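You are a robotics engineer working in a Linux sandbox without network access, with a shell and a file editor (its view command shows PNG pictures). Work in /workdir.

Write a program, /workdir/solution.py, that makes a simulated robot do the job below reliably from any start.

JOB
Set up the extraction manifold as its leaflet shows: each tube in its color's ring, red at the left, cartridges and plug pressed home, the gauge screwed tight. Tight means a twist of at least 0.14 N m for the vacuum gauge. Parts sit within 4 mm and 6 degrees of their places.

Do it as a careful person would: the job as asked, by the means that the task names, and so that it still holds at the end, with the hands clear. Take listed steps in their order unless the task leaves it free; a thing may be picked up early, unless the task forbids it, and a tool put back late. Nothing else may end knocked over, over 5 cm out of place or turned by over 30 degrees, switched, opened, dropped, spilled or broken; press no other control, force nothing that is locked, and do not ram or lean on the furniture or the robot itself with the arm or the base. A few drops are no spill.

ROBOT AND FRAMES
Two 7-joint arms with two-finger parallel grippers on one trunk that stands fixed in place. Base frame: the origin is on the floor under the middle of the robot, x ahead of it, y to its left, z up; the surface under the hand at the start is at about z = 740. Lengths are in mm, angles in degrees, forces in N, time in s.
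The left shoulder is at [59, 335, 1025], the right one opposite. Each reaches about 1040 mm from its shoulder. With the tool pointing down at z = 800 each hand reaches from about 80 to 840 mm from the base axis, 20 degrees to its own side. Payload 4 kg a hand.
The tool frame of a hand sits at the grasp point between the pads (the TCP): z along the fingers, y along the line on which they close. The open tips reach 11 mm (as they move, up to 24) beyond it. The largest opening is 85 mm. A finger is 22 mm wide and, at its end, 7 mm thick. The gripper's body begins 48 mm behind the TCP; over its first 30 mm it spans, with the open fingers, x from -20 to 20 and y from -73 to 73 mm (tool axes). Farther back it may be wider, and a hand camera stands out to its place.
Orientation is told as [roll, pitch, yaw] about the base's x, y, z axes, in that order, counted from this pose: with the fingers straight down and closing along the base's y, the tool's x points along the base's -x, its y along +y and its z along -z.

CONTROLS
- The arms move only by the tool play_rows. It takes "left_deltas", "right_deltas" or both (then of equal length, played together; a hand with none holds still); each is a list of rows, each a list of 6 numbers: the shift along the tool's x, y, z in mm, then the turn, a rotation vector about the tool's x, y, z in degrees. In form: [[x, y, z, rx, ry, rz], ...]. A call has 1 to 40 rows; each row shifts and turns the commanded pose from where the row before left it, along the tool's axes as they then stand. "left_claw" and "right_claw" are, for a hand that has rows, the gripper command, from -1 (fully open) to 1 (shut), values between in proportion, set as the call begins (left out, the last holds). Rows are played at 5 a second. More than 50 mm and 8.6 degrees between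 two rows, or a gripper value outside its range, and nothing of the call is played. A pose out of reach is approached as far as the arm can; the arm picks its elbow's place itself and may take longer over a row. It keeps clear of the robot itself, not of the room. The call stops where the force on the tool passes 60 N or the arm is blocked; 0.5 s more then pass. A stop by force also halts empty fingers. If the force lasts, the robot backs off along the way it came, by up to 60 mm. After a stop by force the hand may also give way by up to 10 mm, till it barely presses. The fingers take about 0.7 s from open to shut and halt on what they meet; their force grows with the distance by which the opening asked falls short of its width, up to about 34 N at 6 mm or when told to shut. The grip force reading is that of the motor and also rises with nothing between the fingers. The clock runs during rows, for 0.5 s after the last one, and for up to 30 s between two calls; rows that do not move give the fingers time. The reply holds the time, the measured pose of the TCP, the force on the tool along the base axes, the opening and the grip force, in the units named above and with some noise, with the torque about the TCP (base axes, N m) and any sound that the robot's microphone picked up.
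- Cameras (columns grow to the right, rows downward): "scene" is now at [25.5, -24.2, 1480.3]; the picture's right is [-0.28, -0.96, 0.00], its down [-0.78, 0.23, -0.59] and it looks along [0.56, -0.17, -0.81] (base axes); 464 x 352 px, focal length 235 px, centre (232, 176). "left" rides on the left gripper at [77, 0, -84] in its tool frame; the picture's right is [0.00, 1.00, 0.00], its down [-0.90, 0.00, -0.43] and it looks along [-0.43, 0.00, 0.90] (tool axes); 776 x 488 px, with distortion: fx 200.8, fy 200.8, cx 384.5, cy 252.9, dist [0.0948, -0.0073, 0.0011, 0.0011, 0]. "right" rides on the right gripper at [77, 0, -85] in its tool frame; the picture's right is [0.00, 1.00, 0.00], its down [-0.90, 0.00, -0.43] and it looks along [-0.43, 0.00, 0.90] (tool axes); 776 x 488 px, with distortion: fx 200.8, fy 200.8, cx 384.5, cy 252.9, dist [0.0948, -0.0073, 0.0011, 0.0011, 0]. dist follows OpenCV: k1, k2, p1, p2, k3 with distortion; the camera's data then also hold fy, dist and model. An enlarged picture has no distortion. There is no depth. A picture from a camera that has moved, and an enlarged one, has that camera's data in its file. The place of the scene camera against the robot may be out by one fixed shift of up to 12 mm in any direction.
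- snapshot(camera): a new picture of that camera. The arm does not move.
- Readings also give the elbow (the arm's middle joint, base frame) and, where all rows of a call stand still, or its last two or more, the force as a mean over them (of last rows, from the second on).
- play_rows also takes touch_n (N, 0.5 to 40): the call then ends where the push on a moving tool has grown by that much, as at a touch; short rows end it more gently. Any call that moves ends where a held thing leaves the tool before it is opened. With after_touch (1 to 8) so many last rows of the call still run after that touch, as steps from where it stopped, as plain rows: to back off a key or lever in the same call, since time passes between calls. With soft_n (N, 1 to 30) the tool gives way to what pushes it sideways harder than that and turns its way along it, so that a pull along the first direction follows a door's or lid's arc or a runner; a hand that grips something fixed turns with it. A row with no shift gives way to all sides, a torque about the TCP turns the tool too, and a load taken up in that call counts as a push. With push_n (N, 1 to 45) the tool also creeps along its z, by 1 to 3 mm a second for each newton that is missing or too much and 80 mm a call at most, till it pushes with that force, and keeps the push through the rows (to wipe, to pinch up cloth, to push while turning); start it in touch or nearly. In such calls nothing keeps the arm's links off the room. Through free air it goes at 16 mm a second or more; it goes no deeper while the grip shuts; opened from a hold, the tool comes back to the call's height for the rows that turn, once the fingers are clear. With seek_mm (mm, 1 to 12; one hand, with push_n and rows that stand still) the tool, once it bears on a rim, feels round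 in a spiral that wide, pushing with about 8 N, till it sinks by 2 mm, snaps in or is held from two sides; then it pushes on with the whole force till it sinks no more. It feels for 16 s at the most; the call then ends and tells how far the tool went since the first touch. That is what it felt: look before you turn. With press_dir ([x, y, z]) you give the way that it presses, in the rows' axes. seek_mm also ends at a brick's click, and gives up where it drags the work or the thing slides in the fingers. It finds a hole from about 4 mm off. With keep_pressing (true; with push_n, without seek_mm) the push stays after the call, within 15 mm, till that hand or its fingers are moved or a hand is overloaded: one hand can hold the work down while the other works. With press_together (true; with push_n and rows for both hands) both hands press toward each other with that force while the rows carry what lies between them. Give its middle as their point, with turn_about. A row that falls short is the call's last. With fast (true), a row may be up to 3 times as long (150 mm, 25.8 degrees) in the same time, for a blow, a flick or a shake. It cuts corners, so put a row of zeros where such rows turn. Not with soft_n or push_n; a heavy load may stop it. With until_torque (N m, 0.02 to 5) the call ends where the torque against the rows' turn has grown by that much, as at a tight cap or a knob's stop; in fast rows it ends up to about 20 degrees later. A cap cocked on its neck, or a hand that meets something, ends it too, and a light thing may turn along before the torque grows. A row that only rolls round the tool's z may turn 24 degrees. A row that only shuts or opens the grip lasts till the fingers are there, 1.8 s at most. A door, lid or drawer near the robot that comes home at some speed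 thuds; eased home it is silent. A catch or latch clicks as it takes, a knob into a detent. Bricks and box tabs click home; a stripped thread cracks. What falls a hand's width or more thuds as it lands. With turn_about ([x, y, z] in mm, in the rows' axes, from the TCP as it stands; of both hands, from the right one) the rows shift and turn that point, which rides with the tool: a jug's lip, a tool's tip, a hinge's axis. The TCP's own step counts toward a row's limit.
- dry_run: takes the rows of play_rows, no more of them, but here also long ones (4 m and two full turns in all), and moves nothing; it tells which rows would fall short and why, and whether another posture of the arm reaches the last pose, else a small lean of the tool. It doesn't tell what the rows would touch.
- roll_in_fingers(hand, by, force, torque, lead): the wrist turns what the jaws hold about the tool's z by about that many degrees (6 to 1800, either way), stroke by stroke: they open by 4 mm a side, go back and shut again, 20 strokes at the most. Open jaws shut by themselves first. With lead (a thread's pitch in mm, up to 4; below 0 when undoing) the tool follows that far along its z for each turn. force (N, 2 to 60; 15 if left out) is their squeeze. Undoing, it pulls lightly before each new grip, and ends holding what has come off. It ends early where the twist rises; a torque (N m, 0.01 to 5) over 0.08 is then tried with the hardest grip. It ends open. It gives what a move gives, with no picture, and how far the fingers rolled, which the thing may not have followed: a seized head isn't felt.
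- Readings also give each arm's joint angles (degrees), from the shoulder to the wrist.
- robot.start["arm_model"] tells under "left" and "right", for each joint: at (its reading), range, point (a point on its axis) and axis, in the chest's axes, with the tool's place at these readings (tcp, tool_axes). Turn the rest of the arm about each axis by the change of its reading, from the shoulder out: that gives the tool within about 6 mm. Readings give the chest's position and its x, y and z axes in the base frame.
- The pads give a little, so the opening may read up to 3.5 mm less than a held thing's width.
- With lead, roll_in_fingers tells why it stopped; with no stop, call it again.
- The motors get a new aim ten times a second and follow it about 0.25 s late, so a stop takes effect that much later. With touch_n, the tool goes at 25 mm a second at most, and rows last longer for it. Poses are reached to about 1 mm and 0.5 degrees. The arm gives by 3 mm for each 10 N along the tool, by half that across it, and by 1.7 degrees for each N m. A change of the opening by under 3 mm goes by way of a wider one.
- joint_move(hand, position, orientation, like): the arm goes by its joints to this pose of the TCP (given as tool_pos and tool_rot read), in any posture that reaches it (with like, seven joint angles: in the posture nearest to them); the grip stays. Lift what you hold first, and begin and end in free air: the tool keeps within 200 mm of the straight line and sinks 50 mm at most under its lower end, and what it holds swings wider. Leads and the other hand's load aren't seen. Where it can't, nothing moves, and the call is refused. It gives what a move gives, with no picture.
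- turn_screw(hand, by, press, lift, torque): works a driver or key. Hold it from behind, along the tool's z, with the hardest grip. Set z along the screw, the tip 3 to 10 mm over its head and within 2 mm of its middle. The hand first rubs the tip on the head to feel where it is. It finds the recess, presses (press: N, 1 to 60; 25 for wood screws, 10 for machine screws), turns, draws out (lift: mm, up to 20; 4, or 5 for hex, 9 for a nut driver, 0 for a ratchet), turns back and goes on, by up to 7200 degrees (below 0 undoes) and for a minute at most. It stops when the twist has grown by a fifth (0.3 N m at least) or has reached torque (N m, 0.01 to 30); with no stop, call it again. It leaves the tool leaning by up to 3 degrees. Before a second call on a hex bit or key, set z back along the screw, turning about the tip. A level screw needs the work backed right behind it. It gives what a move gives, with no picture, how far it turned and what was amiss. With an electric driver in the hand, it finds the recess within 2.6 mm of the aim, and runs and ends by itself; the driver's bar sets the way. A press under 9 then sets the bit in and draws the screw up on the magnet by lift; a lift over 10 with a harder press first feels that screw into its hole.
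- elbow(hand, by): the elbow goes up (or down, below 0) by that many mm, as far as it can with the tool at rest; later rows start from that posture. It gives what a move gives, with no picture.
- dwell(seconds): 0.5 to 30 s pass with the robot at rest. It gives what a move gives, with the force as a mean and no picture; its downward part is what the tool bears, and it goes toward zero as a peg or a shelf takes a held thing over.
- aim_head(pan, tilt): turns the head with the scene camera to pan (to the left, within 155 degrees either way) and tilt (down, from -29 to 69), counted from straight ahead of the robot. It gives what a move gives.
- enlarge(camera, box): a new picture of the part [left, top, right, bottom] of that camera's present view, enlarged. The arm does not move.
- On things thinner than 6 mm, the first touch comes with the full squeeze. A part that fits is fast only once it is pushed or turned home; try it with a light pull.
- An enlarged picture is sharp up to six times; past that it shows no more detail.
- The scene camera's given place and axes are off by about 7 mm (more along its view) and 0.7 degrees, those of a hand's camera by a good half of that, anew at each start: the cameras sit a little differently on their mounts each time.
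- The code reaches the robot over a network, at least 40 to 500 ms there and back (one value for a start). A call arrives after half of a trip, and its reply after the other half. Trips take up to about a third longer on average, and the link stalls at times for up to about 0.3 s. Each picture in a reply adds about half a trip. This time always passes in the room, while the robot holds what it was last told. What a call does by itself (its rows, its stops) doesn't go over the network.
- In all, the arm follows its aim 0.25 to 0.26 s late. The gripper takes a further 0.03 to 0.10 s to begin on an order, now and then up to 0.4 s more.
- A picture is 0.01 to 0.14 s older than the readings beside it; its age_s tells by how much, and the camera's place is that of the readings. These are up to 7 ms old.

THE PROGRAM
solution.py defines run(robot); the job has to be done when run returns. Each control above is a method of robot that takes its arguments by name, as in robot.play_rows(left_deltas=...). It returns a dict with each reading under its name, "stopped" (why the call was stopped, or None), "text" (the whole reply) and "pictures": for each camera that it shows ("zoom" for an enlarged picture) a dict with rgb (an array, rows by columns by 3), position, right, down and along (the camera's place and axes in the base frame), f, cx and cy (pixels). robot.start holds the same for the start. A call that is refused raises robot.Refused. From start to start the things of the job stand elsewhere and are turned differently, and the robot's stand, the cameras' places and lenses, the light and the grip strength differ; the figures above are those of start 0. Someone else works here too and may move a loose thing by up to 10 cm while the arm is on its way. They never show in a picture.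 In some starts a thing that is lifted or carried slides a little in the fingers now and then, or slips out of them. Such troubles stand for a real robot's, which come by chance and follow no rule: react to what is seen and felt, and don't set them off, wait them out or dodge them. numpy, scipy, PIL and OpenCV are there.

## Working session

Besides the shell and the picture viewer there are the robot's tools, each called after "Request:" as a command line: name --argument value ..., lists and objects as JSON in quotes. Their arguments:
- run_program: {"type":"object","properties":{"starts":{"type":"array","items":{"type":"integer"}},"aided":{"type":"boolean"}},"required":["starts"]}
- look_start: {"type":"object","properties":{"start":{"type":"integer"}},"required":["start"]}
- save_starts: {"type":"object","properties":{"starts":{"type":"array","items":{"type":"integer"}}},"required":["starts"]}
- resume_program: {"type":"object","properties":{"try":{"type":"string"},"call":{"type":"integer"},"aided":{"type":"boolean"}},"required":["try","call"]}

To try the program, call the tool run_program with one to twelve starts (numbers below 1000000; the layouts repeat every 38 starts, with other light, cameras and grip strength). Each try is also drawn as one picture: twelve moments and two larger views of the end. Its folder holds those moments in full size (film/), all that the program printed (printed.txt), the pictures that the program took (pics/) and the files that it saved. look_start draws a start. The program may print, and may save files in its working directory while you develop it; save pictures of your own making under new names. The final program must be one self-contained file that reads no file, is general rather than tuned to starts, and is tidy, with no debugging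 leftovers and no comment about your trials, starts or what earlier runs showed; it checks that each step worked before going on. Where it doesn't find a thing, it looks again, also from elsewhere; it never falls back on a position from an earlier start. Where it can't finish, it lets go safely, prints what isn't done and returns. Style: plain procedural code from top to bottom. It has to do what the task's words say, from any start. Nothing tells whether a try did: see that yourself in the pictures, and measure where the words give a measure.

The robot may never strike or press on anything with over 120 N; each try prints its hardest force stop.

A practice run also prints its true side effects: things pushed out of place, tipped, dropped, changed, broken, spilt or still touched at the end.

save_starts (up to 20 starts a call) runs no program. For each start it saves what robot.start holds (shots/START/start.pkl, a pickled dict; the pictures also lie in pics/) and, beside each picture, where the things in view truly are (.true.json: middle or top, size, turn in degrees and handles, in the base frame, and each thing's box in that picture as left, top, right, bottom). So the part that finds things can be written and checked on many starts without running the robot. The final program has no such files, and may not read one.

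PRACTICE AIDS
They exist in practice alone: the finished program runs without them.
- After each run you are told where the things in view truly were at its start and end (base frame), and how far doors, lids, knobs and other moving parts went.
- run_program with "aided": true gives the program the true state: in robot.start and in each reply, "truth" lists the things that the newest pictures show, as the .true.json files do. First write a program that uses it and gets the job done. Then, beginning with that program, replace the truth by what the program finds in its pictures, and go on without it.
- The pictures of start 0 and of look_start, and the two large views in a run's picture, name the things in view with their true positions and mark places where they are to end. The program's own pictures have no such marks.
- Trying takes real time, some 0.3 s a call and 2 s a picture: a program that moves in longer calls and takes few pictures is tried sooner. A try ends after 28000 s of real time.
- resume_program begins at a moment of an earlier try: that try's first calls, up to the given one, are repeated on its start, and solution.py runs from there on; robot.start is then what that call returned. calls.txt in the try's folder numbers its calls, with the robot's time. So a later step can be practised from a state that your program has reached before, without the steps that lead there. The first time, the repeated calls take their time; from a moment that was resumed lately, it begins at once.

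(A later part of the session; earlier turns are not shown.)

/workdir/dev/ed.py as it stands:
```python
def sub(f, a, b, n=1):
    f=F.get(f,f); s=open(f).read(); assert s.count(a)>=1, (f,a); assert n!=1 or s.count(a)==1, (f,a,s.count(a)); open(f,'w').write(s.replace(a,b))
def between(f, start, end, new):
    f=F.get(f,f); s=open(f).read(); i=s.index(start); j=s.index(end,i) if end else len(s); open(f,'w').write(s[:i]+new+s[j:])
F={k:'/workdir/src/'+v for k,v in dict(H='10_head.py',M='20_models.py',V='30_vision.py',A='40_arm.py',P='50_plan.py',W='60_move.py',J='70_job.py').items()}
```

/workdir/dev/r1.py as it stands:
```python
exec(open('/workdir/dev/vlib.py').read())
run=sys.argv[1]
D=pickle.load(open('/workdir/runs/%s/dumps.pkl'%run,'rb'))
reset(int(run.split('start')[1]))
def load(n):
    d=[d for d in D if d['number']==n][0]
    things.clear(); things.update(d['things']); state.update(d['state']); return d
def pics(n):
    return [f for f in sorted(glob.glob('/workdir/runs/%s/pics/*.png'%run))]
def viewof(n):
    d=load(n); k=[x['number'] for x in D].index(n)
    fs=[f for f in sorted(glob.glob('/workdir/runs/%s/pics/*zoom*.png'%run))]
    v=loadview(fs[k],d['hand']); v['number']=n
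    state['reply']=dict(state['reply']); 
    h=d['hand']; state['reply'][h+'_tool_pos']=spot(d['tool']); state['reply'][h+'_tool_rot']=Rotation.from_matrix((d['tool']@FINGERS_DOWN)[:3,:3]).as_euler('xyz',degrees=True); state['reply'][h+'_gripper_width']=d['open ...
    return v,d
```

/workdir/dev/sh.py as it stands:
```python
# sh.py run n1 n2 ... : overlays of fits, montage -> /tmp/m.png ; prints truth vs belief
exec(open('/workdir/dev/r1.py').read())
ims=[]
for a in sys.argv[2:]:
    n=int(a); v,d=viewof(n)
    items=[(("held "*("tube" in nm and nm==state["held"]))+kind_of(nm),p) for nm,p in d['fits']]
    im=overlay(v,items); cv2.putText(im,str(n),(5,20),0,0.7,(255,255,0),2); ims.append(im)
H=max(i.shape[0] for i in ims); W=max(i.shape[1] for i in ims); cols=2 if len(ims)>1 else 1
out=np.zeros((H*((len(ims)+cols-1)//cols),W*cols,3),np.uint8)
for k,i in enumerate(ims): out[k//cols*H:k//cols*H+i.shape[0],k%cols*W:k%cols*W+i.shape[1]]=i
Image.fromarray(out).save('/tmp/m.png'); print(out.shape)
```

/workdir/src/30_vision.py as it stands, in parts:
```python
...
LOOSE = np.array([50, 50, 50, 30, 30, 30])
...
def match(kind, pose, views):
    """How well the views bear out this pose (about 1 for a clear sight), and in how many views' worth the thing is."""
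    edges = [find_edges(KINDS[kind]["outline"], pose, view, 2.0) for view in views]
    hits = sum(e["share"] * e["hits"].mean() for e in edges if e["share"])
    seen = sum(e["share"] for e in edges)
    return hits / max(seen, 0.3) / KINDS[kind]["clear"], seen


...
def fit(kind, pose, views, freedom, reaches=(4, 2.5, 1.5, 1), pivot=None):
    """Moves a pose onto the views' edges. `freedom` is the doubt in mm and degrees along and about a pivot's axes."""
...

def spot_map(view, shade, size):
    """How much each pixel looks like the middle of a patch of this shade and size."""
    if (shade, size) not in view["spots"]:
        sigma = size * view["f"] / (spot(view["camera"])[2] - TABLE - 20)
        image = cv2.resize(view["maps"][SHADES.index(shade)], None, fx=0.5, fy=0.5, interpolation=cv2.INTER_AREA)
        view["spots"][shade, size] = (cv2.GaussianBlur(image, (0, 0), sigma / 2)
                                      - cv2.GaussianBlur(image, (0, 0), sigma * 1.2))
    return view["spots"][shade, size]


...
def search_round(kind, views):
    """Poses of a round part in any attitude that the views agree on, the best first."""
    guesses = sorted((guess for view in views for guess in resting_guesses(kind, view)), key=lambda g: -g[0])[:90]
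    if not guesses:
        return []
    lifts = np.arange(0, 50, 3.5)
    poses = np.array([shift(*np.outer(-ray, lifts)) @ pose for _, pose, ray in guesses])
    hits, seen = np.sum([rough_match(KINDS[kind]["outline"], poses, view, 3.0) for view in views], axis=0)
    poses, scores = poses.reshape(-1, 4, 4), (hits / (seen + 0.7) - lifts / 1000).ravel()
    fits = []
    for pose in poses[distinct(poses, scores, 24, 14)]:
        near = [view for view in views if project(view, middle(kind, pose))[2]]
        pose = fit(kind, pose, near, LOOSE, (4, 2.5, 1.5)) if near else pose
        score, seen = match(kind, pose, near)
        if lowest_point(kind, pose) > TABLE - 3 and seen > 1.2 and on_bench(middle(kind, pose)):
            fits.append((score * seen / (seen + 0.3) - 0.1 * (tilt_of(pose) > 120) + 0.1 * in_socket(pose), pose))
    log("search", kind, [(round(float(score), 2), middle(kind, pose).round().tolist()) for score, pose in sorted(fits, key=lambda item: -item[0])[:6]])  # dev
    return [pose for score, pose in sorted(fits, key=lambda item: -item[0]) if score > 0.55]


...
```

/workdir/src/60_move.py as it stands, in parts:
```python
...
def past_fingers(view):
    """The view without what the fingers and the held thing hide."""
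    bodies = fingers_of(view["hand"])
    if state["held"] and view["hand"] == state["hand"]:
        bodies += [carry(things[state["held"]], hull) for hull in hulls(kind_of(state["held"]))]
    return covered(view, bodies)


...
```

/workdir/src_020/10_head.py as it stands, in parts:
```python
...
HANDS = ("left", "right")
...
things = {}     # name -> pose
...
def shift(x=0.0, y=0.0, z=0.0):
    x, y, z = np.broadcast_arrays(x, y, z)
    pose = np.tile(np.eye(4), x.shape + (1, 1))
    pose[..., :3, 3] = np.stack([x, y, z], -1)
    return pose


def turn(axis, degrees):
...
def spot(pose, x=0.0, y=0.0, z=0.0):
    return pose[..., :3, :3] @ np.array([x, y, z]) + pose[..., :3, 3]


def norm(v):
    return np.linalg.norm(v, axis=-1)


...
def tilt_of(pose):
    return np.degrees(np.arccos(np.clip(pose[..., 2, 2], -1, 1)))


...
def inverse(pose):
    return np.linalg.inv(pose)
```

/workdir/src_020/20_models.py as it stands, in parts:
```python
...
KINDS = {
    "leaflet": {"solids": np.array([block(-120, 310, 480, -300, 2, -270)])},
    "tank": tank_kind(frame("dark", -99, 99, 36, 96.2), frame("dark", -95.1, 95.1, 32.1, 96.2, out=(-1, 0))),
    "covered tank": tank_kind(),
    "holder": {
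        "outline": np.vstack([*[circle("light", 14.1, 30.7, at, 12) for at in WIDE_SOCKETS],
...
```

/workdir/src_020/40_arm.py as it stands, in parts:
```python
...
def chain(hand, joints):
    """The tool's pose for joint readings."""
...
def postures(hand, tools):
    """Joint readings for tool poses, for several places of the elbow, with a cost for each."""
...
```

Request:
run_program --starts '[22,6,8,17]' --aided true

```text
start 22: the program ran to its end; ended at 894 s after 433 calls; force stops 0; side effects: none; picture: runs/021_start22/film.png
truly, at the start (base frame, mm): glass manifold tank middle [471.0, -206.0, 788.0], turned 10.0 degrees; tube rack middle [614.0, -528.0, 780.0], turned -43.0 degrees; manifold lid middle [712.0, -293.0, 767.0], turned 107.0 degrees; red collection tube middle [625.0, 23.0, 782.0], turned -84.0 degrees; yellow collection tube middle [538.0, 14.0, 782.0], turned -84.0 degrees; green collection tube middle [669.0, 27.0, 782.0], turned -84.0 degrees; blue collection tube middle [582.0, 18.0, 782.0], turned -84.0 degrees; extraction cartridge middle [488.0, -103.0, 749.0], turned -95.0 degrees; extraction cartridge middle [588.0, -28.0, 782.0], turned -84.0 degrees; extraction cartridge middle [678.0, -124.0, 749.0], turned 21.0 degrees; extraction cartridge middle [691.0, -32.0, 753.0], turned -35.0 degrees; vacuum gauge middle [719.0, 33.0, 770.0], turned -84.0 degrees; vent plug middle [741.0, -164.0, 754.0], turned 174.0 degrees; parts holder middle [632.0, -1.0, 756.0], turned -84.0 degrees
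truly, at the end (base frame, mm): glass manifold tank middle [472.0, -206.0, 788.0], turned 10.0 degrees; tube rack middle [444.0, -213.0, 794.0], turned 9.0 degrees; manifold lid middle [444.0, -212.0, 844.0], turned -170.0 degrees; red collection tube middle [387.0, -222.0, 795.0], turned 105.0 degrees; yellow collection tube middle [424.0, -216.0, 795.0], turned -119.0 degrees; green collection tube middle [462.0, -210.0, 795.0], turned -120.0 degrees; blue collection tube middle [500.0, -203.0, 795.0], turned -149.0 degrees; extraction cartridge middle [388.0, -222.0, 899.0], turned 158.0 degrees; extraction cartridge middle [501.0, -202.0, 899.0], turned -80.0 degrees; extraction cartridge middle [426.0, -215.0, 899.0], turned 23.0 degrees; extraction cartridge middle [463.0, -208.0, 899.0], turned -141.0 degrees; vacuum gauge middle [581.0, -214.0, 800.0], turned 138.0 degrees; vent plug middle [573.0, -163.0, 796.0], turned -132.0 degrees; blue t-shirt middle [518.0, 508.0, 784.0], its own corners (two of the hem, then the upper outer ends) [[612.0, 516.0, 744.0], [507.0, 488.0, 742.0], [598.0, 636.0, 752.0], [587.0, 448.0, 741.0]], the middle of its top edge [407.0, 540.0, 744.0], 12% lying open; cover nut middle [625.0, -772.0, 847.0], turned -90.0 degrees; pump head cover middle [625.0, -830.0, 838.0], turned -90.0 degrees
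Trying again: the cartridge 1 has slid in the fingers.
Trying again: the arm cannot get there.
Trying again: the arm cannot get there.
Trying again: the arm cannot get there.
Trying again: the arm cannot get there.
Trying again: the arm cannot get there.
Trying again: the arm cannot get there.
Trying again: the arm cannot get there.
Trying again: the arm cannot get there.
The manifold is set up; the gauge is tight at 0.19 N m.

start 6: the program ran to its end; ended at 1182 s after 506 calls; force stops 0; side effects: none; picture: runs/021_start6/film.png
truly, at the start (base frame, mm): glass manifold tank middle [575.0, -123.0, 788.0], turned -71.0 degrees; tube rack middle [621.0, -372.0, 780.0], turned 49.0 degrees; manifold lid middle [737.0, -123.0, 767.0], turned -85.0 degrees; red collection tube middle [655.0, 148.0, 782.0], turned -90.0 degrees; yellow collection tube middle [567.0, 148.0, 782.0], turned -90.0 degrees; green collection tube middle [699.0, 148.0, 782.0], turned -90.0 degrees; blue collection tube middle [611.0, 148.0, 782.0], turned -90.0 degrees; extraction cartridge middle [426.0, -1.0, 749.0], turned -83.0 degrees; extraction cartridge middle [633.0, 133.0, 753.0], turned 1.0 degrees; extraction cartridge middle [716.0, 25.0, 749.0], turned -100.0 degrees; extraction cartridge middle [701.0, 102.0, 782.0], turned -90.0 degrees; vacuum gauge middle [748.0, 204.0, 758.0], turned -172.0 degrees; vent plug middle [791.0, 45.0, 754.0], turned -26.0 degrees; parts holder middle [659.0, 124.0, 756.0], turned -90.0 degrees
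truly, at the end (base frame, mm): glass manifold tank middle [575.0, -123.0, 788.0], turned -71.0 degrees; tube rack middle [565.0, -100.0, 794.0], turned -71.0 degrees; manifold lid middle [566.0, -98.0, 844.0], turned -71.0 degrees; red collection tube middle [546.0, -46.0, 795.0], turned -161.0 degrees; yellow collection tube middle [559.0, -82.0, 795.0], turned -116.0 degrees; green collection tube middle [571.0, -119.0, 795.0], turned -56.0 degrees; blue collection tube middle [584.0, -155.0, 795.0], turned 173.0 degrees; extraction cartridge middle [547.0, -44.0, 899.0], turned 53.0 degrees; extraction cartridge middle [633.0, 133.0, 753.0], turned 1.0 degrees; extraction cartridge middle [560.0, -80.0, 899.0], turned 66.0 degrees; extraction cartridge middle [584.0, -152.0, 900.0], turned -125.0 degrees; vacuum gauge middle [748.0, 204.0, 758.0], turned -172.0 degrees; cover nut middle [625.0, -622.0, 847.0], turned -90.0 degrees; pump head cover middle [625.0, -680.0, 838.0], turned -90.0 degrees; rotor spider middle [619.0, -680.0, 833.0], turned -90.0 degrees; cover nut middle [625.0, -738.0, 847.0], turned -90.0 degrees
Trying again: the fingers did not get hold of the cartridge 4.
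Trying again: the fingers did not get hold of the cartridge 4.
Trying again: the fingers did not get hold of the cartridge 4.
Trying again: the fingers did not get hold of the cartridge 4.
Trying again: the fingers did not get hold of the cartridge 4.
Trying again: the fingers did not get hold of the cartridge 4.
Trying again: the fingers did not get hold of the cartridge 4.
Trying again: the fingers did not get hold of the cartridge 4.
Trying again: the fingers did not get hold of the cartridge 4.
Trying again: the fingers did not get hold of the cartridge 4.
Not done: the cartridge 4 in its place, the plug in its place, the gauge in its place, the gauge screwed tight.

start 8: the program ran to its end; ended at 1052 s after 504 calls; force stops 0; side effects: none; picture: runs/021_start8/film.png
truly, at the start (base frame, mm): glass manifold tank middle [489.0, -116.0, 788.0], turned -177.0 degrees; tube rack middle [614.0, -319.0, 780.0], turned 95.0 degrees; manifold lid middle [745.0, -108.0, 767.0], turned -90.0 degrees; red collection tube middle [655.0, 148.0, 782.0], turned -90.0 degrees; yellow collection tube middle [567.0, 148.0, 782.0], turned -90.0 degrees; green collection tube middle [699.0, 148.0, 782.0], turned -90.0 degrees; blue collection tube middle [611.0, 148.0, 782.0], turned -90.0 degrees; extraction cartridge middle [431.0, 46.0, 749.0], turned 31.0 degrees; extraction cartridge middle [587.0, 40.0, 749.0], turned 120.0 degrees; extraction cartridge middle [657.0, 102.0, 782.0], turned -90.0 degrees; extraction cartridge middle [682.0, 57.0, 749.0], turned 50.0 degrees; vacuum gauge middle [766.0, 204.0, 758.0], turned 32.0 degrees; vent plug middle [767.0, 79.0, 753.0], turned -36.0 degrees; parts holder middle [659.0, 124.0, 756.0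], turned -90.0 degrees; manifold leaflet middle [910.0, -152.0, 873.0], turned -94.0 degrees
truly, at the end (base frame, mm): glass manifold tank middle [489.0, -116.0, 788.0], turned -177.0 degrees; tube rack middle [514.0, -114.0, 794.0], turned -177.0 degrees; manifold lid middle [516.0, -116.0, 844.0], turned 3.0 degrees; red collection tube middle [571.0, -112.0, 795.0], turned -101.0 degrees; yellow collection tube middle [533.0, -113.0, 795.0], turned -132.0 degrees; green collection tube middle [495.0, -114.0, 795.0], turned -117.0 degrees; blue collection tube middle [457.0, -117.0, 795.0], turned -87.0 degrees; extraction cartridge middle [459.0, -118.0, 899.0], turned -161.0 degrees; extraction cartridge middle [497.0, -117.0, 899.0], turned -179.0 degrees; extraction cartridge middle [573.0, -113.0, 899.0], turned -109.0 degrees; extraction cartridge middle [535.0, -115.0, 899.0], turned 168.0 degrees; vacuum gauge middle [380.0, -95.0, 800.0], turned -35.0 degrees; vent plug middle [383.0, -147.0, 796.0], turned -51.0 degrees; cover nut middle [625.0, -622.0, 847.0], turned -90.0 degrees; pump head cover middle [625.0, -680.0, 838.0], turned -90.0 degrees; rotor spider middle [619.0, -680.0, 833.0], turned -90.0 degrees
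Trying again: the arm cannot get there.
Trying again: the arm cannot get there.
Trying again: the fingers did not get hold of the plug.
Trying again: the arm cannot get there.
Trying again: the plug does not go in.
The manifold is set up; the gauge is tight at 0.21 N m.

start 17: the program ran to its end; ended at 866 s after 400 calls; force stops 0; side effects: none; picture: runs/021_start17/film.png
truly, at the start (base frame, mm): glass manifold tank middle [468.0, -109.0, 788.0], turned -14.0 degrees; tube rack middle [466.0, -305.0, 780.0], turned 2.0 degrees; manifold lid middle [670.0, -114.0, 767.0], turned 92.0 degrees; red collection tube middle [605.0, 98.0, 782.0], turned -90.0 degrees; yellow collection tube middle [517.0, 98.0, 782.0], turned -90.0 degrees; green collection tube middle [649.0, 98.0, 782.0], turned -90.0 degrees; blue collection tube middle [561.0, 98.0, 782.0], turned -90.0 degrees; extraction cartridge middle [399.0, 16.0, 749.0], turned 111.0 degrees; extraction cartridge middle [563.0, 52.0, 782.0], turned -90.0 degrees; extraction cartridge middle [568.0, 0.0, 749.0], turned 152.0 degrees; extraction cartridge middle [656.0, 25.0, 752.0], turned -67.0 degrees; vacuum gauge middle [747.0, 101.0, 760.0], turned 89.0 degrees; vent plug middle [733.0, -1.0, 754.0], turned -67.0 degrees; parts holder middle [609.0, 74.0, 756.0], turned -90.0 degrees; manifold leaflet middle [874.0, -120.0, 873.0], turned -90.0 degrees
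truly, at the end (base frame, mm): glass manifold tank middle [468.0, -109.0, 788.0], turned -14.0 degrees; tube rack middle [440.0, -103.0, 794.0], turned -14.0 degrees; manifold lid middle [441.0, -103.0, 844.0], turned 166.0 degrees; red collection tube middle [385.0, -89.0, 795.0], turned -104.0 degrees; yellow collection tube middle [421.0, -98.0, 795.0], turned -58.0 degrees; green collection tube middle [458.0, -108.0, 795.0], turned -58.0 degrees; blue collection tube middle [495.0, -118.0, 795.0], turned -30.0 degrees; extraction cartridge middle [385.0, -89.0, 899.0], turned -167.0 degrees; extraction cartridge middle [496.0, -117.0, 899.0], turned -118.0 degrees; extraction cartridge middle [422.0, -99.0, 899.0], turned -59.0 degrees; extraction cartridge middle [459.0, -108.0, 899.0], turned -173.0 degrees; vacuum gauge middle [401.0, 60.0, 760.0], turned -139.0 degrees; vent plug middle [578.0, -110.0, 796.0], turned 24.0 degrees; blue t-shirt middle [468.0, 608.0, 784.0], its own corners (two of the hem, then the upper outer ends) [[562.0, 616.0, 744.0], [457.0, 588.0, 742.0], [548.0, 736.0, 752.0], [537.0, 548.0, 741.0]], the middle of its top edge [357.0, 640.0, 744.0], 12% lying open; parts holder middle [609.0, 74.0, 756.0], turned -90.0 degrees
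Trying again: the fingers did not get hold of the rack.
Trying again: the arm cannot get there.
Trying again: the plug may not sit in its place.
Trying again: the gauge is not where it was.
Trying again: the arm was held up on its way.
Trying again: the arm was held up on its way.
Trying again: the arm was held up on its way.
Trying again: the arm was held up on its way.
Trying again: the arm was held up on its way.
Trying again: the arm was held up on its way.
Trying again: the arm was held up on its way.
Trying again: the arm was held up on its way.
Trying again: the arm was held up on its way.
Not done: the gauge in its place, the gauge screwed tight.
```

```bash
cd /workdir; grep -h REFUSED runs/021_*/log.txt | cut -c1-330 | awk 'NR%2' | head -9; echo; grep -e 'side view' -e 'held ' -e lowered -e pressed -e sought -e 'track [ltr][ia][dnc]' runs/021_start22/log.txt | grep -v '!' | cut -c1-150 | head -70
```

```text
[285 645] REFUSED it found no way there; nothing moved [ 14.7  41.9 -19.2  52.3  -2.4  83.3  -3.8] [-35.8  33.5 -27.1 118.3 -83.6  76.8 -31.8] [ 496.2 -140.9 1114.9]
[376 856] REFUSED it found no way there; nothing moved [  81.2   56.5    0.9   57.9   45.9  104.1 -129.9] [  80.9   54.7    0.    53.3   47.8  108.8 -125.4] [ 349.9  111.2 1014.2]
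[378 858] REFUSED it found no way there; nothing moved [  81.1   56.6    1.    57.9   46.   104.  -129.8] [  80.7   54.7    0.    53.4   48.   108.6 -125.3] [ 352.   110.8 1014.1]
[380 860] REFUSED it found no way there; nothing moved [  81.    56.6    1.1   58.    46.1  103.8 -129.7] [  80.5   54.8   -0.    53.3   48.1  108.6 -125.1] [ 353.9  110.4 1014.1]
[382 861] REFUSED it found no way there; nothing moved [  80.9   56.6    1.1   58.    46.1  103.7 -129.8] [  80.6   54.7    0.    53.4   48.1  108.5 -125.2] [ 353.9  110.4 1014.1]
[384 863] REFUSED it found no way there; nothing moved [  80.9   56.6    1.1   58.    46.1  103.7 -129.8] [  80.6   54.7    0.    53.4   48.1  108.5 -125.2] [ 353.9  110.4 1014.1]
[386 865] REFUSED it found no way there; nothing moved [  80.9   56.6    1.1   58.    46.1  103.7 -129.8] [  80.6   54.7    0.    53.4   48.1  108.5 -125.2] [ 353.9  110.4 1014.1]
[292 639] REFUSED it found no way there; nothing moved [ 30.2  59.6 -18.6  35.   32.4  75.2 124.1] [  5.2  56.1 -17.4  41.9   2.3  99.4 -37.6] [ 603.9 -174.6  932.3]
[292 639] REFUSED it found no way there; nothing moved [ 30.2  59.6 -18.6  35.   32.4  75.2 124.1] [  8.1  56.5 -17.3  41.1   6.  102.  -25.4] [ 592.9 -170.1  932.3]

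[23 64] track rack [[1.07, 0.97]] [ 0.5 -0.1 -0. ] 23
[31 81] side view 0.95 [487.1   1.  986.1] tilt 58
[33 81] held rack [[1.01, 0.78], [0.45, 1.0]] [90 -7 -2 33 73 90 73 72 34 11] 5 [ 0.1  0.3 -0.7 -0.1 -0.2  0. ] 32
[33 81] track tank [[1.11, 0.49], [0.92, 0.97]] [0.6 0.1 0.2] 32
[36 92] lowered 0.8 off [-0.2 -0.8] [-0.8 -1.   0.2] True
[54 136] side view 0.97 [425.2  22.9 994.5] tilt 58
[56 136] held held red tube [[1.28, 1.0], [1.19, 0.66]] [60 -4  3 26 56 61 35 23  2  4] 5 [-0.2  0.2  1.3 -0.1 -0.1  0. ] 55
[56 136] track rack [[1.03, 0.73], [1.08, 1.0]] [ 0.5 -0.4  0.5] 55
[59 147] lowered -1.7 off [0.  0.4] [-1.2  0.3 -0.2] True
[77 184] side view 0.91 [540.3  51.3 995.3] tilt 58
[79 184] held held yellow tube [[1.14, 1.0], [1.23, 0.64]] [54 -1 -2 13 54 54 23 12  9  7] 4 [ 0.1  0.2 -0.  -0.5 -0.9  0. ] 78
[79 184] track rack [[1.06, 0.55], [1.09, 0.84]] [-0.5  0.1 -0. ] 78
[82 195] lowered -0.5 off [0.3 0.5] [0.5 0.1 1. ] True
[100 230] side view 0.76 [ 592.5   -6.8 1067.6] tilt 49
[102 230] held held green tube [[1.04, 1.0], [1.0, 0.48]] [41  3  2 15 42 41 24 16 14 15] 4 [-0.8 -0.1  0.5  0.  -0.3 -0. ] 101
[102 230] track rack [[1.01, 0.63], [0.91, 0.58]] [-0.1  0.4 -0.1] 101
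[105 240] lowered -0.7 off [-0.7 -0.2] [-0.3 -0.3 -0.2] True
[123 274] side view 0.88 [410.2 116.9 971. ] tilt 70
[125 274] held held blue tube [[1.03, 1.0], [1.22, 0.67]] [51  6  5 15 52 51 45 18 11  3] 4 [ 0.2  0.   0.5 -0.  -0.4  0. ] 124
[125 274] track rack [[0.78, 0.33], [1.03, 0.58]] [ 0.4 -0.8  0.2] 124
[128 284] lowered -1.2 off [-0.2 -0.3] [ 0.5 -0.5  0.2] True
[138 300] track lid [[1.11, 0.85]] [ 0.6 -0.  -0. ] 138
[146 320] side view 0.90 [453.7  44.2 963.4] tilt 70
[148 320] held lid [[0.77, 0.92], [0.67, 0.72]] [11  1 -1  6 28 69 31 15 16 -4] 5 [ 0.1  0.3  4.7 -0.2  0.3  0.1] 147
[148 320] track tank [[0.95, 0.35], [0.92, 0.6]] [-0.8 -0.2  0.3] 147
[151 329] lowered 1.7 off [ 0.2 -0.7] [ 0.6 -0.3 -1.9] True
[168 366] side view 0.94 [ 562.7  -61.6 1007.1] tilt 71
[170 366] held cartridge [[0.96, 1.0], [0.91, 0.33]] [22 15 14 14 23 20 14 11  2  5] 0 [ 0.3 -0.1 -0.2  0.  -2.5 -0. ] 169
[170 366] track lid [[1.09, 0.9], [0.75, 1.0]] [ 0.3 -1.1 -0.3] 169
[173 375] lowered 7.8 off [-0.   0.3] [-0.1 -0.5 -0.7] True
[174 379] pressed -0.0 [-0.1  1.4  9.1] False
[194 425] side view 0.92 [ 608.9   23.1 1047.6] tilt 71
[196 425] held cartridge [[1.16, 1.0], [0.76, 0.38]] [15  8 14 19 26 27 22 21 11 16] 5 [ 2.7 -0.  -0.5 -0.  -1.6  0. ] 195
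[196 425] track lid [[0.38, 0.34], [0.97, 0.91]] [-0.9  0.   0. ] 195
[199 434] lowered 7.3 off [-0.3  0.7] [ 1.3  0.4 -0.5] True
[200 439] pressed -0.7 [ 1.3 -0.8  0.3] True
[219 480] side view 0.58 [ 492.5  -74.  1006.7] tilt 71
[221 480] held cartridge [[0.89, 0.89], [0.97, 0.38]] [15  9  8 14 17 20 21 11  8 -1] 6 [-3.2  0.2  6.8 -0.   4.4 -0.1] 220
[221 480] track lid [[0.0, 0.0], [0.95, 0.7]] [0.3 0.2 0. ] 220
[224 490] side view 0.58 [ 493.2  -74.3 1006.6] tilt 71
[226 490] held cartridge [[0.89, 0.89], [1.08, 0.4]] [22  6 11 16 18 22 12 12  8  1] 0 [ 0.2 -0.2 -0.5  0.1 -0.8 -0.1] 225
[226 490] track lid [[0.0, 0.0], [0.96, 0.7]] [0.1 0.3 0. ] 225
[229 499] lowered 9.0 off [0.3 0.7] [ 0.9  1.  -0.7] True
[230 504] pressed 2.1 [ 0.4  0.8 -0.2] True
[248 548] side view 0.84 [ 523.4  -62.6 1006.3] tilt 71
[250 548] held cartridge [[1.04, 1.0], [0.6, 0.85]] [24  4 11 21 25 25 24 16  5  4] 5 [ 2.2 -0.2 -0.   0.  -0.3 -0. ] 249
[250 548] track lid [[0.8, 0.53], [1.06, 0.68]] [-0.2 -0.6 -0.1] 249
[253 558] lowered 7.3 off [ 0.3 -0.8] [-0.5  0.6  0.3] True
[254 562] pressed -0.3 [1.9 0.5 8.3] False
[271 595] side view 0.87 [669.6  95.9 982.2] tilt 60
[273 595] held plug [[1.1, 1.0], [0.0, 0.0]] [14 11  6 15 14 14 14 11 12 11] 0 [-0.7  0.3 -0.6 -0.  -0.2  0. ] 272
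[273 595] track tank [[1.17, 1.0], [0.77, 0.94]] [ 0.7  0.4 -0. ] 272
[276 603] lowered 0.1 off [ 0.3 -0.6] [ 2.3 -2.1 -1.1] True
[277 606] pressed 0.1 [-1.1 -3.5  9.3] False
[295 653] side view 0.89 [443.3   5.1 999.6] tilt 58
[297 653] held gauge [[1.17, 1.0], [0.89, 0.32]] [44 14 17 31 40 42 44 19  2  1] 6 [ 0.6  0.3 -1.2  0.2  0.1 -0.1] 296
[297 653] track tank [[1.16, 0.57], [0.73, 0.59]] [ 0.8  0.3 -0. ] 296
[300 661] lowered -0.4 off [-0.5 -0.4] [-1.   0.4 -0.1] True
```

```bash
cd /workdir; for s in 22 8 17; do grep -B4 -m1 REFUSED runs/021_start$s/log.txt | cut -c1-190; echo; done; grep REFUSED runs/021_start22/log.txt | cut -c1-190 | head -9;  grep -A2 REFUSED runs/021_start8/log.txt | cut -c1-190 | tail -9
```

```text
[289 633] at gauge [ 0.5 -0.4  0.2  0.1  0.1  0.2] [-0.8 -0.1  0.8] opening 52.0
[290 635] grip 39.2 19.5 [ 0.2 -0.2  2.1]
[291 637] put cost 0.9
[291 637] route 0 [0.]
[292 639] REFUSED it found no way there; nothing moved [ 30.2  59.6 -18.6  35.   32.4  75.2 124.1] [  5.2  56.1 -17.4  41.9   2.3  99.4 -37.6] [ 603.9 -174.6  932.3]

[220 472] at cartridge 3 [-0.4 -0.1 -0.4 -0.   0.1  0. ] [-0.5 -0.2  0. ] opening 24.6
[221 473] grip 15.9 25.1 [0.1 0.6 0.7]
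[222 475] put cost 1.0
[222 475] route 2 [-46. -19.   0.]
[223 477] REFUSED it found no way there; nothing moved [ 17.3  46.  -19.7  44.9   2.5  79.  110.1] [-36.   29.  -30.4 116.8 -77.2  69.  -39.9] [ 486.5 -126.4 1097. ]

[282 640] at cartridge 1 [ 0.2 -0.  -0.1  0.   0.  -0.1] [1.2 1.  0. ] opening 23.6
[283 640] grip 15.3 39.1 [-0.5  0.6  0.5]
[284 643] put cost 1.7
[284 643] route 2 [-52. -11.   0.]
[285 645] REFUSED it found no way there; nothing moved [ 14.7  41.9 -19.2  52.3  -2.4  83.3  -3.8] [-35.8  33.5 -27.1 118.3 -83.6  76.8 -31.8] [ 496.2 -140.9 1114.9]

[292 639] REFUSED it found no way there; nothing moved [ 30.2  59.6 -18.6  35.   32.4  75.2 124.1] [  5.2  56.1 -17.4  41.9   2.3  99.4 -37.6] [ 603.9 -174.6  932.3]
[292 639] REFUSED it found no way there; nothing moved [ 30.2  59.6 -18.6  35.   32.4  75.2 124.1] [  5.2  56.1 -17.4  41.9   2.3  99.4 -37.6] [ 603.9 -174.6  932.3]
[292 639] REFUSED it found no way there; nothing moved [ 30.2  59.6 -18.6  35.   32.4  75.2 124.1] [  5.2  56.1 -17.4  41.9   2.3  99.4 -37.6] [ 603.9 -174.6  932.3]
[292 639] REFUSED it found no way there; nothing moved [ 30.2  59.6 -18.6  35.   32.4  75.2 124.1] [  8.1  56.5 -17.3  41.1   6.  102.  -25.4] [ 592.9 -170.1  932.3]
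[292 639] REFUSED it found no way there; nothing moved [ 30.2  59.6 -18.6  35.   32.4  75.2 124.1] [  8.1  56.5 -17.3  41.1   6.  102.  -25.4] [ 592.9 -170.1  932.3]
[292 639] REFUSED it found no way there; nothing moved [ 30.2  59.6 -18.6  35.   32.4  75.2 124.1] [  5.2  56.1 -17.4  41.9   2.3  99.4 -37.6] [ 603.9 -174.6  932.3]
[292 639] REFUSED it found no way there; nothing moved [ 30.2  59.6 -18.6  35.   32.4  75.2 124.1] [  5.2  56.1 -17.4  41.9   2.3  99.4 -37.6] [ 603.9 -174.6  932.3]
[292 639] REFUSED it found no way there; nothing moved [ 30.2  59.6 -18.6  35.   32.4  75.2 124.1] [  8.1  56.5 -17.3  41.1   6.  102.  -25.4] [ 592.9 -170.1  932.3]
[223 477] put cost 1.1
--
[223 477] REFUSED it found no way there; nothing moved [ 17.3  46.  -19.7  44.9   2.5  79.  110.1] [-25.8  40.8 -22.6  90.6 -54.5  95.2 -50.3] [ 460.7 -151.1 1097.1]
[223 477] SETBACK the arm cannot get there
[223 477] put cost 1.4
--
[331 739] REFUSED it found no way there; nothing moved [ 60.3  17.2  37.6 113.1   9.6  80.6 -84. ] [ 80.9  11.  105.4 126.1 -44.8  83.7 -44.6] [ 288.  -197.  1031.2]
[331 739] SETBACK the arm cannot get there
[331 739] put cost 2.4
```

```bash
cd /workdir; grep -e PICK -e '\] at ' -e '\] grip' -e SETB -e 'track cart' runs/021_start6/log.txt | sed -n '/PICK cartridge 4/,$p' | cut -c1-140 | head -24; echo; grep -e PICK -e '\] at ' -e '\] grip' -e SETB -e 'track ' -e '\] held' -e lowered -e pressed -e sought -e confirm -e heard runs/021_start8/log.txt | sed -n '/PICK plug/,/PICK gauge/p' | cut -c1-150; echo;  grep -e PICK -e '\] at ' -e '\] grip' -e SETB -e 'track ' -e '\] held' -e lowered -e pressed -e sought -e confirm -e 'heard: ' runs/021_start17/log.txt | sed -n '1,5p;/PICK plug/,/held up/p' | cut -c1-150
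```

```text
[223 518] PICK cartridge 4 right cost 12.1 w 15.6 tilt 52 part [631.5 199.4 763.6] pitch -50
[230 533] track cartridge 4 [[1.09, 1.0]] [0.2 0.2 0. ] 230
[232 539] at cartridge 4 [-0.3  0.1 -0.6  0.1  0.1  0.1] [0.3 0.8 0.1] opening 19.6
[233 540] grip 0.0 22.4 [-0.7  0.4 -0.5]
[236 543] SETBACK the fingers did not get hold of the cartridge 4
[254 586] PICK cartridge 4 left cost 12.4 w 15.6 tilt 36 part [630.4 199.4 758.2] pitch -60
[258 594] track cartridge 4 [[1.14, 1.0]] [0.  0.2 0. ] 258
[260 600] at cartridge 4 [ 0.2  0.4 -0.3  0.1 -0.1 -0. ] [0.4 0.1 0.1] opening 20.6
[261 601] grip 0.2 24.8 [-0.4  0.3 -0.8]
[264 604] SETBACK the fingers did not get hold of the cartridge 4
[283 658] PICK cartridge 4 left cost 11.4 w 15.6 tilt 17 part [630.9 199.6 759.3] pitch 80
[288 672] track cartridge 4 [[0.96, 1.0]] [-0.1  0.3  0. ] 288
[290 677] at cartridge 4 [ 0.6 -0.2 -1.  -0.2 -0.2 -0.3] [-0.3  0.3  0.2] opening 27.6
[291 678] grip 0.0 25.3 [0.3 0.4 0.1]
[294 683] SETBACK the fingers did not get hold of the cartridge 4
[313 730] PICK cartridge 4 left cost 11.5 w 15.6 tilt 30 part [630.4 199.5 758.5] pitch 70
[318 742] track cartridge 4 [[0.95, 1.0]] [ 0.6  0.6 -0. ] 318
[320 747] at cartridge 4 [ 0.  -0.2 -0.4 -0.1 -0.1 -0.1] [-0.4  0.6 -0.5] opening 27.6
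[321 748] grip 0.0 25.4 [-0.8  0.3  0. ]
[324 752] SETBACK the fingers did not get hold of the cartridge 4
[343 799] PICK cartridge 4 left cost 11.5 w 15.6 tilt 26 part [632.9 199.5 758. ] pitch 70
[348 811] track cartridge 4 [[0.92, 1.0]] [ 0.   0.7 -0. ] 348
[350 817] at cartridge 4 [ 0.4 -0.7  0.3 -0.1 -0.2  0.1] [0.1 0.2 0.9] opening 27.6
[351 818] grip 0.0 25.1 [-0.2  0.4 -0.1]

[264 574] PICK plug left cost 14.5 w 29.0 tilt 30 part [759.7  67.4 753. ] pitch -5
[271 596] track plug [[1.03, 1.0]] [ 1.3 -0.3  0. ] 271
[273 601] at plug [ 0.7 -0.2 -0.2 -0.1 -0.  -0.3] [ 0.6 -0.1  0.2] opening 41.0
[274 602] grip 30.2 25.1 [-0.3  0.2  0.3]
[281 623] held plug [[1.05, 1.0], [0.29, 0.07]] [16 17 17 17 14 14 16 16 16 14] 0 [ 1.5 -0.  -1.1 -0.   0.3  0. ] 280
[284 630] lowered 0.5 off [0.4 0.1] [0.5 0.4 1.6] True
[287 634] PICK plug right cost 6.5 w 16.0 tilt 50 part [493.9   6.1 748. ] pitch -40
[295 654] track plug [[1.18, 1.0]] [-2.6  0.8  0. ] 295
[297 659] at plug [-0.4  0.2  0.4 -0.1  0.2  0. ] [-0.3  0.3 -0.3] opening 28.0
[298 660] grip 0.1 17.8 [ 0.3  0.1 -0.6]
[301 664] SETBACK the fingers did not get hold of the plug
[320 714] PICK plug right cost 5.9 w 16.0 tilt 47 part [550.7 -36.8 747.5] pitch -40
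[325 725] track plug [[1.16, 1.0]] [-1.4  0.6  0. ] 325
[327 730] at plug [ 0.1  0.4 -1.  -0.1  0.2  0.1] [ 0.  -1.4  0.7] opening 28.0
[328 731] grip 16.0 25.0 [-0.2 -0.5  0.8]
[331 739] SETBACK the arm cannot get there
[336 749] held plug [[1.1, 1.0], [0.95, 0.5]] [24  9 10 15 19 23 14 15 18 18] 0 [ 1.6  0.1  1.  -0.  -0.4  0. ] 335
[336 749] track tank [[1.0, 0.91], [0.88, 0.38]] [-0.6 -1.4  0. ] 335
[339 756] lowered 1.5 off [-0.6  1. ] [ 0.4  1.6 -0.9] True
[340 759] SETBACK the plug does not go in
[345 767] held plug [[1.09, 1.0], [0.97, 0.5]] [24 12 14 18 19 24 21 17 18 19] 0 [ 0.2  0.1 -0.1 -0.1 -1.5  0. ] 344
[345 767] track tank [[1.0, 0.91], [1.03, 0.46]] [-0.2 -0.2  0.1] 344
[348 774] lowered 5.9 off [-0.6  0.3] [0.  0.8 0.2] True
[349 778]   ! ['heard: snap'] stopped in row 16 (right hand): the force on the tool changed by as much as was asked; the commanded pose now 
[349 778] pressed -0.3 [-0.5  0.8  1. ] True
[353 781] confirm plug 1.15 1.00 [-0.3  0.3 -0.7  0.2  0.   0. ] 353
[353 781] PICK gauge left cost 2.6 w 40.0 tilt 10 part [767.  203.2 740. ] pitch -10

[37 105] PICK rack right cost 3.1 w 24.0 tilt 0 part [ 465.4 -305.1  739.9] pitch -0
[42 128] track rack [[1.04, 0.95]] [0.2 0.  0. ] 42
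[44 133] at rack [ 0.2  0.3 -0.3  0.1  0.2 -0.2] [-0.9  0.9 -0.8] opening 36.0
[45 134] grip 0.0 29.6 [ 0.2 -0.1  0.7]
[48 138] SETBACK the fingers did not get hold of the rack
[300 676] PICK plug right cost 3.5 w 16.0 tilt 10 part [732.4  -0.6 740.1] pitch 10
[308 696] track plug [[1.07, 1.0]] [ 0.  -0.2  0. ] 308
[310 702] at plug [-0.7  0.2  0.2  0.  -0.1  0. ] [ 0.9 -0.3 -0.6] opening 28.0
[311 702] grip 15.5 38.5 [-0.6  0.2  1. ]
[318 719] held plug [[1.32, 1.0], [0.55, 0.12]] [20 10  8 11 15 15 18 15 13 11] 0 [ 1.4 -0.1 -1.4  0.   0.5  0. ] 317
[318 719] track tank [[1.03, 0.91], [0.64, 0.85]] [-0.7 -1.2  0. ] 317
[321 727]   ! ['heard: snap'] stopped in row 16 (right hand): the force on the tool changed by as much as was asked; the commanded pose now 
[321 727] lowered 1.0 off [-0.   1.2] [ 1.3  1.  -1.7] True
[322 729] pressed 1.0 [-1.4  2.2  8.6] False
[326 734] confirm plug 1.28 1.00 [ 1.3  0.9  3.9  1.1 -1.  -0. ] 326
[326 734] SETBACK the plug may not sit in its place
[345 780] PICK gauge right cost 7.2 w 40.0 tilt 35 part [728.9 101.5 760.2] pitch 130
[351 797] track gauge [[1.26, 1.0]] [-0.1 -0.3  0. ] 351
[353 802] at gauge [-0.3  0.7  0.3 -0.3 -0.1  0. ] [-0.3 -0.4  0.7] opening 52.0
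[354 803] grip 39.2 39.0 [-0.9 -0.1  1.3]
[362 823] held gauge [[1.31, 1.0], [0.23, 0.12]] [31  8 10 15 31 25 26 26 19 18] 0 [-0.9  0.   0.7  0.1 -4.9 -0.1] 361
[365 830] lowered -1.5 off [0.1 0.6] [-0.4  0.3  0.9] True
[368 834] PICK gauge right cost 2.8 w 40.0 tilt 60 part [417.3  42.7 760. ] pitch -30
[375 854] track gauge [[0.54, 1.0]] [-2.1  3.  -0. ] 375
[375 854] SETBACK the gauge is not where it was
[376 856] SETBACK the arm was held up on its way
```

```bash
cd /workdir; export OMP_NUM_THREADS=1; python - <<'E'
import sys; sys.argv=['','021_start22']
exec(open('/workdir/dev/r1.py').read())
from scipy.spatial.transform import Slerp
for a,b,p in (([30.2,59.6,-18.6,35,32.4,75.2,124.1],[5.2,56.1,-17.4,41.9,2.3,99.4,-37.6],(603.9,-174.6)),([17.3,46,-19.7,44.9,2.5,79,110.1],[-36,29,-30.4,116.8,-77.2,69,-39.9],(486,-126)),([14.7,41.9,-19.2,52.3,-2.4,83.3,-3.8],[-35.8,33.5,-27.1,118.3,-83.6,76.8,-31.8],(496,-141)),([60.3,17.2,37.6,113.1,9.6,80.6,-84],[80.9,11,105.4,126.1,-44.8,83.7,-44.6],(288,-197))):
    h=min(HANDS,key=lambda h:norm(spot(chain(h,b))[:2]-p))
    P=chain(h,np.linspace(a,b,25)); pts=spot(P); R=Rotation.from_matrix(P[:,:3,:3]); S=Slerp([0,1],R[[0,-1]])(np.linspace(0,1,25))
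    print(h,pts[0],pts[-1],'bow %.0f'%norm(pts-np.linspace(pts[0],pts[-1],25)).max(),'sag %.0f'%(pts[[0,-1],2].min()-pts[:,2].min()),'rot %.0f dev %.0f'%(np.degrees((R[0].inv()*R[-1]).magnitude()),np.degrees((R.inv()*S).magnitude()).max()),'tilt',(180-tilt_of(P))[::4].round())
    q,c=postures(h,P[-1:]); print('   ',q[0,[0,3,6]].round(),c.round(1))
E
python dev/sh.py 021_start6 230 288
```

```text
right [710.79  31.38 929.64] [ 603.82 -174.28  932.84] bow 27 sag 16 rot 172 dev 179 tilt [20. 14.  7.  3.  7. 14. 20.]
    [[ 21.  58.  34.  42. -35. 105. -20.]
 [  5.  56. -17.  42.   2.  99. -38.]
 [ -6.  65. -66.  42.  40. 106. -55.]] [[1.8 0.8 0.4 0.3 0.6 1.3 2.6]]
right [ 637.23    3.43 1024.61] [ 483.92 -124.49 1097.51] bow 59 sag 15 rot 127 dev 176 tilt [16. 25. 38. 51. 63. 73. 80.]
    [[ 23.  36.  53. 117. -92. 111. -36.]
 [-36.  29. -30. 117. -77.  69. -40.]
 [-62.  56. -83. 117. -44.  31. -67.]] [[inf 0.5 0.1 0.  0.4 1.1 2.8]]
right [ 580.76  -25.13 1026.06] [ 493.88 -139.04 1115.25] bow 79 sag 15 rot 135 dev 5 tilt [16. 29. 44. 58. 71. 82. 90.]
    [[ 17.  40.  49. 118. -98. 120. -32.]
 [-36.  34. -27. 118. -84.  77. -32.]
 [-62.  59. -78. 118. -60.  36. -47.]] [[inf 1.3 0.1 0.  0.4 1.1 2.3]]
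right [ 273.47 -301.8   983.59] [ 285.82 -195.29 1031.04] bow 64 sag 6 rot 73 dev 11 tilt [34. 30. 27. 25. 27. 32. 40.]
    [[  70.   22.  106.  126.  -48.   94.  -34.]
 [-109.   11. -105.  126.  -32.   65.  -68.]
 [ -85.   42. -114.  126.    4.   53. -119.]] [[2.4 2.1 inf 3.2 2.7 3.  3.7]]
(487, 1552, 3)
```

View /tmp/m.png

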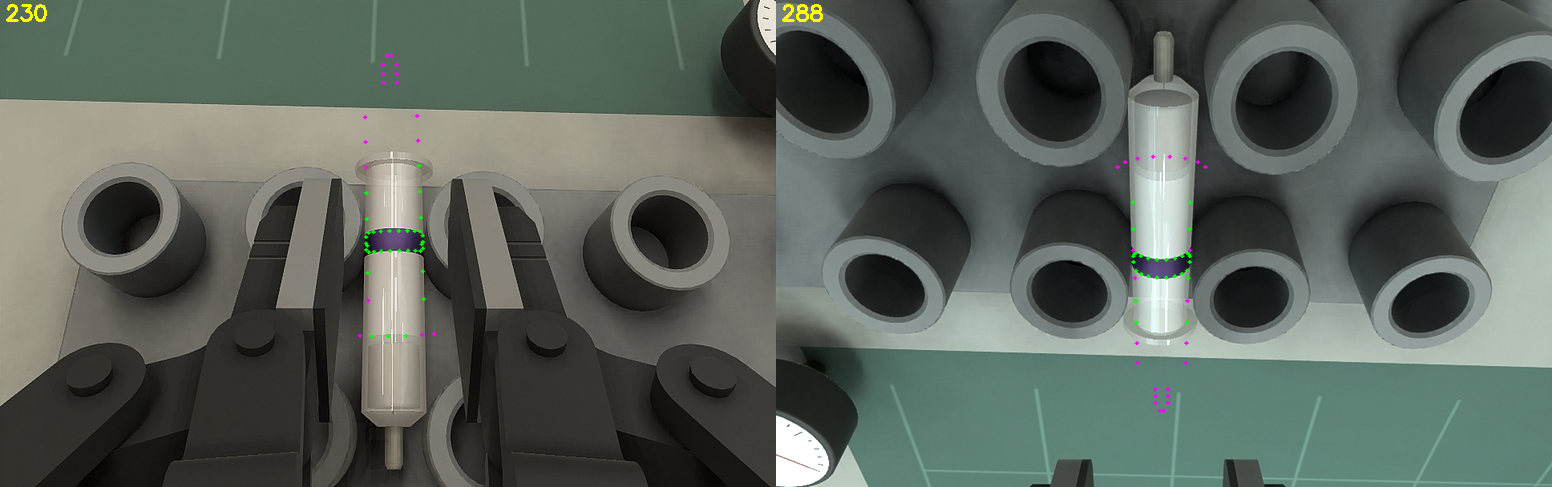

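```bash
cd /workdir; grep -h -e twist -e 'stroke ' runs/021_start22/log.txt | tail -7;  grep -h -e twist -e 'stroke ' runs/021_start8/log.txt | tail -6; python - <<'E'
exec(open('dev/ed.py').read())
sub('V','''def spot_map(view''','''def end_for_end(kind, pose, views):
    """A round part's pose, or the one turned about its mark if the views clearly prefer that."""
    mark = shift(z=KINDS[kind]["marks"][0][2])
    turned = fit(kind, pose @ mark @ turn("y", 180) @ inverse(mark), views, np.array([2, 2, 2, 5, 5, 5]))
    if tilt_of(pose) > 45 and match(kind, turned, views)[0] > match(kind, pose, views)[0] + 0.03:
        return turned
    return pose


def spot_map(view''')
sub('V','''        pose = fit(kind, pose, near, LOOSE, (4, 2.5, 1.5)) if near else pose
''','''        pose = end_for_end(kind, fit(kind, pose, near, LOOSE, (4, 2.5, 1.5)), near) if near else pose
''')
E
export OMP_NUM_THREADS=1; python - <<'E'
import sys; sys.argv=['','021_start6']
exec(open('/workdir/dev/r1.py').read())
def both(kind,pose,views):
    mark = shift(z=KINDS[kind]["marks"][0][2])
    a=fit(kind,pose,views,LOOSE); b=fit(kind, pose @ mark @ turn("y", 180) @ inverse(mark), views, np.array([2, 2, 2, 5, 5, 5])); c=fit(kind,b,views,LOOSE)
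    print([(np.round(match(kind,p,views),2).tolist(),spot(p).round().tolist(),round(tilt_of(p))) for p in (a,b,c)])
for n in (230,258,288,318):
    v,d=viewof(n); both('cartridge',things['cartridge 4'],[past_fingers(v)])
ns=[d['number'] for d in D]
for lo,hi in ((0,19),(237,254)):
    V=[]
    for n in ns:
        if lo<n<=hi: v,d=viewof(n); V.append(past_fingers(v))
    load(230 if lo==0 else 258); print(len(V)); both('cartridge',things['cartridge 4'],V)
E
grep 'search cartridge' runs/021_start6/log.txt | head -2
```

```text
[370 794] stroke [ 0.1  3.1 -0.2] [0.01, 0.03, -0.01] [ 2.2 -3.7  4.4]
[374 802] stroke [-2.9  1.8  1.4] [0.07, 0.12, 0.05] [ 1.8 -3.8  4.4]
[378 810] stroke [-0.4  3.  -0.1] [0.19, -0.06, 0.0] [ 3.2 -4.9  4.6]
[382 817] stroke [0.  1.5 1. ] [0.03, 0.05, -0.18] [ 2.7 -4.8  3.8]
[389 824] twist 1067 0.136 [-2.4 -2.2 -0.1]
[396 832] twist 1070 0.169 [ 0.1 -0.2 -0.3]
[403 839] twist 1073 0.192 [-1.2 -0.6  0.2]
[446 956] stroke [ 2.4 -2.4  0.8] [-0.03, -0.09, 0.01] [-1.8  4.2  3.3]
[450 964] stroke [ 0.5 -3.4 -0.7] [-0.14, -0.06, 0.02] [-1.6  4.   3. ]
[454 973] stroke [-0.2 -2.3 -0.3] [-0.05, -0.01, 0.01] [-2.   5.   3.3]
[464 985] twist 1082 0.162 [-1.9  2.8  3. ]
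[471 992] twist 1085 0.186 [-0.2  1.7  0.6]
[478 999] twist 1088 0.206 [-0.6  2.6  0.6]
[([1.11, 1.0], [632.0, 196.0, 769.0], 94), ([1.52, 1.0], [634.0, 96.0, 749.0], 83), ([1.35, 1.0], [633.0, 96.0, 750.0], 88)]
[([1.17, 1.0], [632.0, 200.0, 759.0], 88), ([1.54, 0.98], [634.0, 96.0, 752.0], 87), ([1.5, 1.0], [634.0, 96.0, 752.0], 85)]
[([0.97, 1.0], [632.0, 204.0, 756.0], 101), ([1.26, 1.0], [634.0, 96.0, 749.0], 85), ([1.23, 1.0], [635.0, 96.0, 749.0], 84)]
[([0.89, 1.0], [633.0, 201.0, 756.0], 94), ([1.31, 1.0], [634.0, 94.0, 755.0], 91), ([1.33, 1.0], [633.0, 92.0, 759.0], 93)]
8
[([0.67, 5.0], [632.0, 200.0, 759.0], 97), ([1.08, 5.14], [634.0, 95.0, 754.0], 91), ([1.07, 5.17], [634.0, 95.0, 754.0], 92)]
8
[([0.76, 5.0], [630.0, 199.0, 757.0], 95), ([1.12, 5.14], [634.0, 95.0, 754.0], 92), ([1.12, 5.17], [634.0, 95.0, 754.0], 92)]
[18 44] search cartridge [(1.24, [701.0, 101.0, 796.0]), (1.23, [701.0, 101.0, 796.0]), (1.13, [413.0, -3.0, 750.0]), (1.06, [703.0, 27.0, 750.0]), (1.0, [701.0, 103.0, 796.0]), (0.94, [703.0, 27.0, 750.0])]
```

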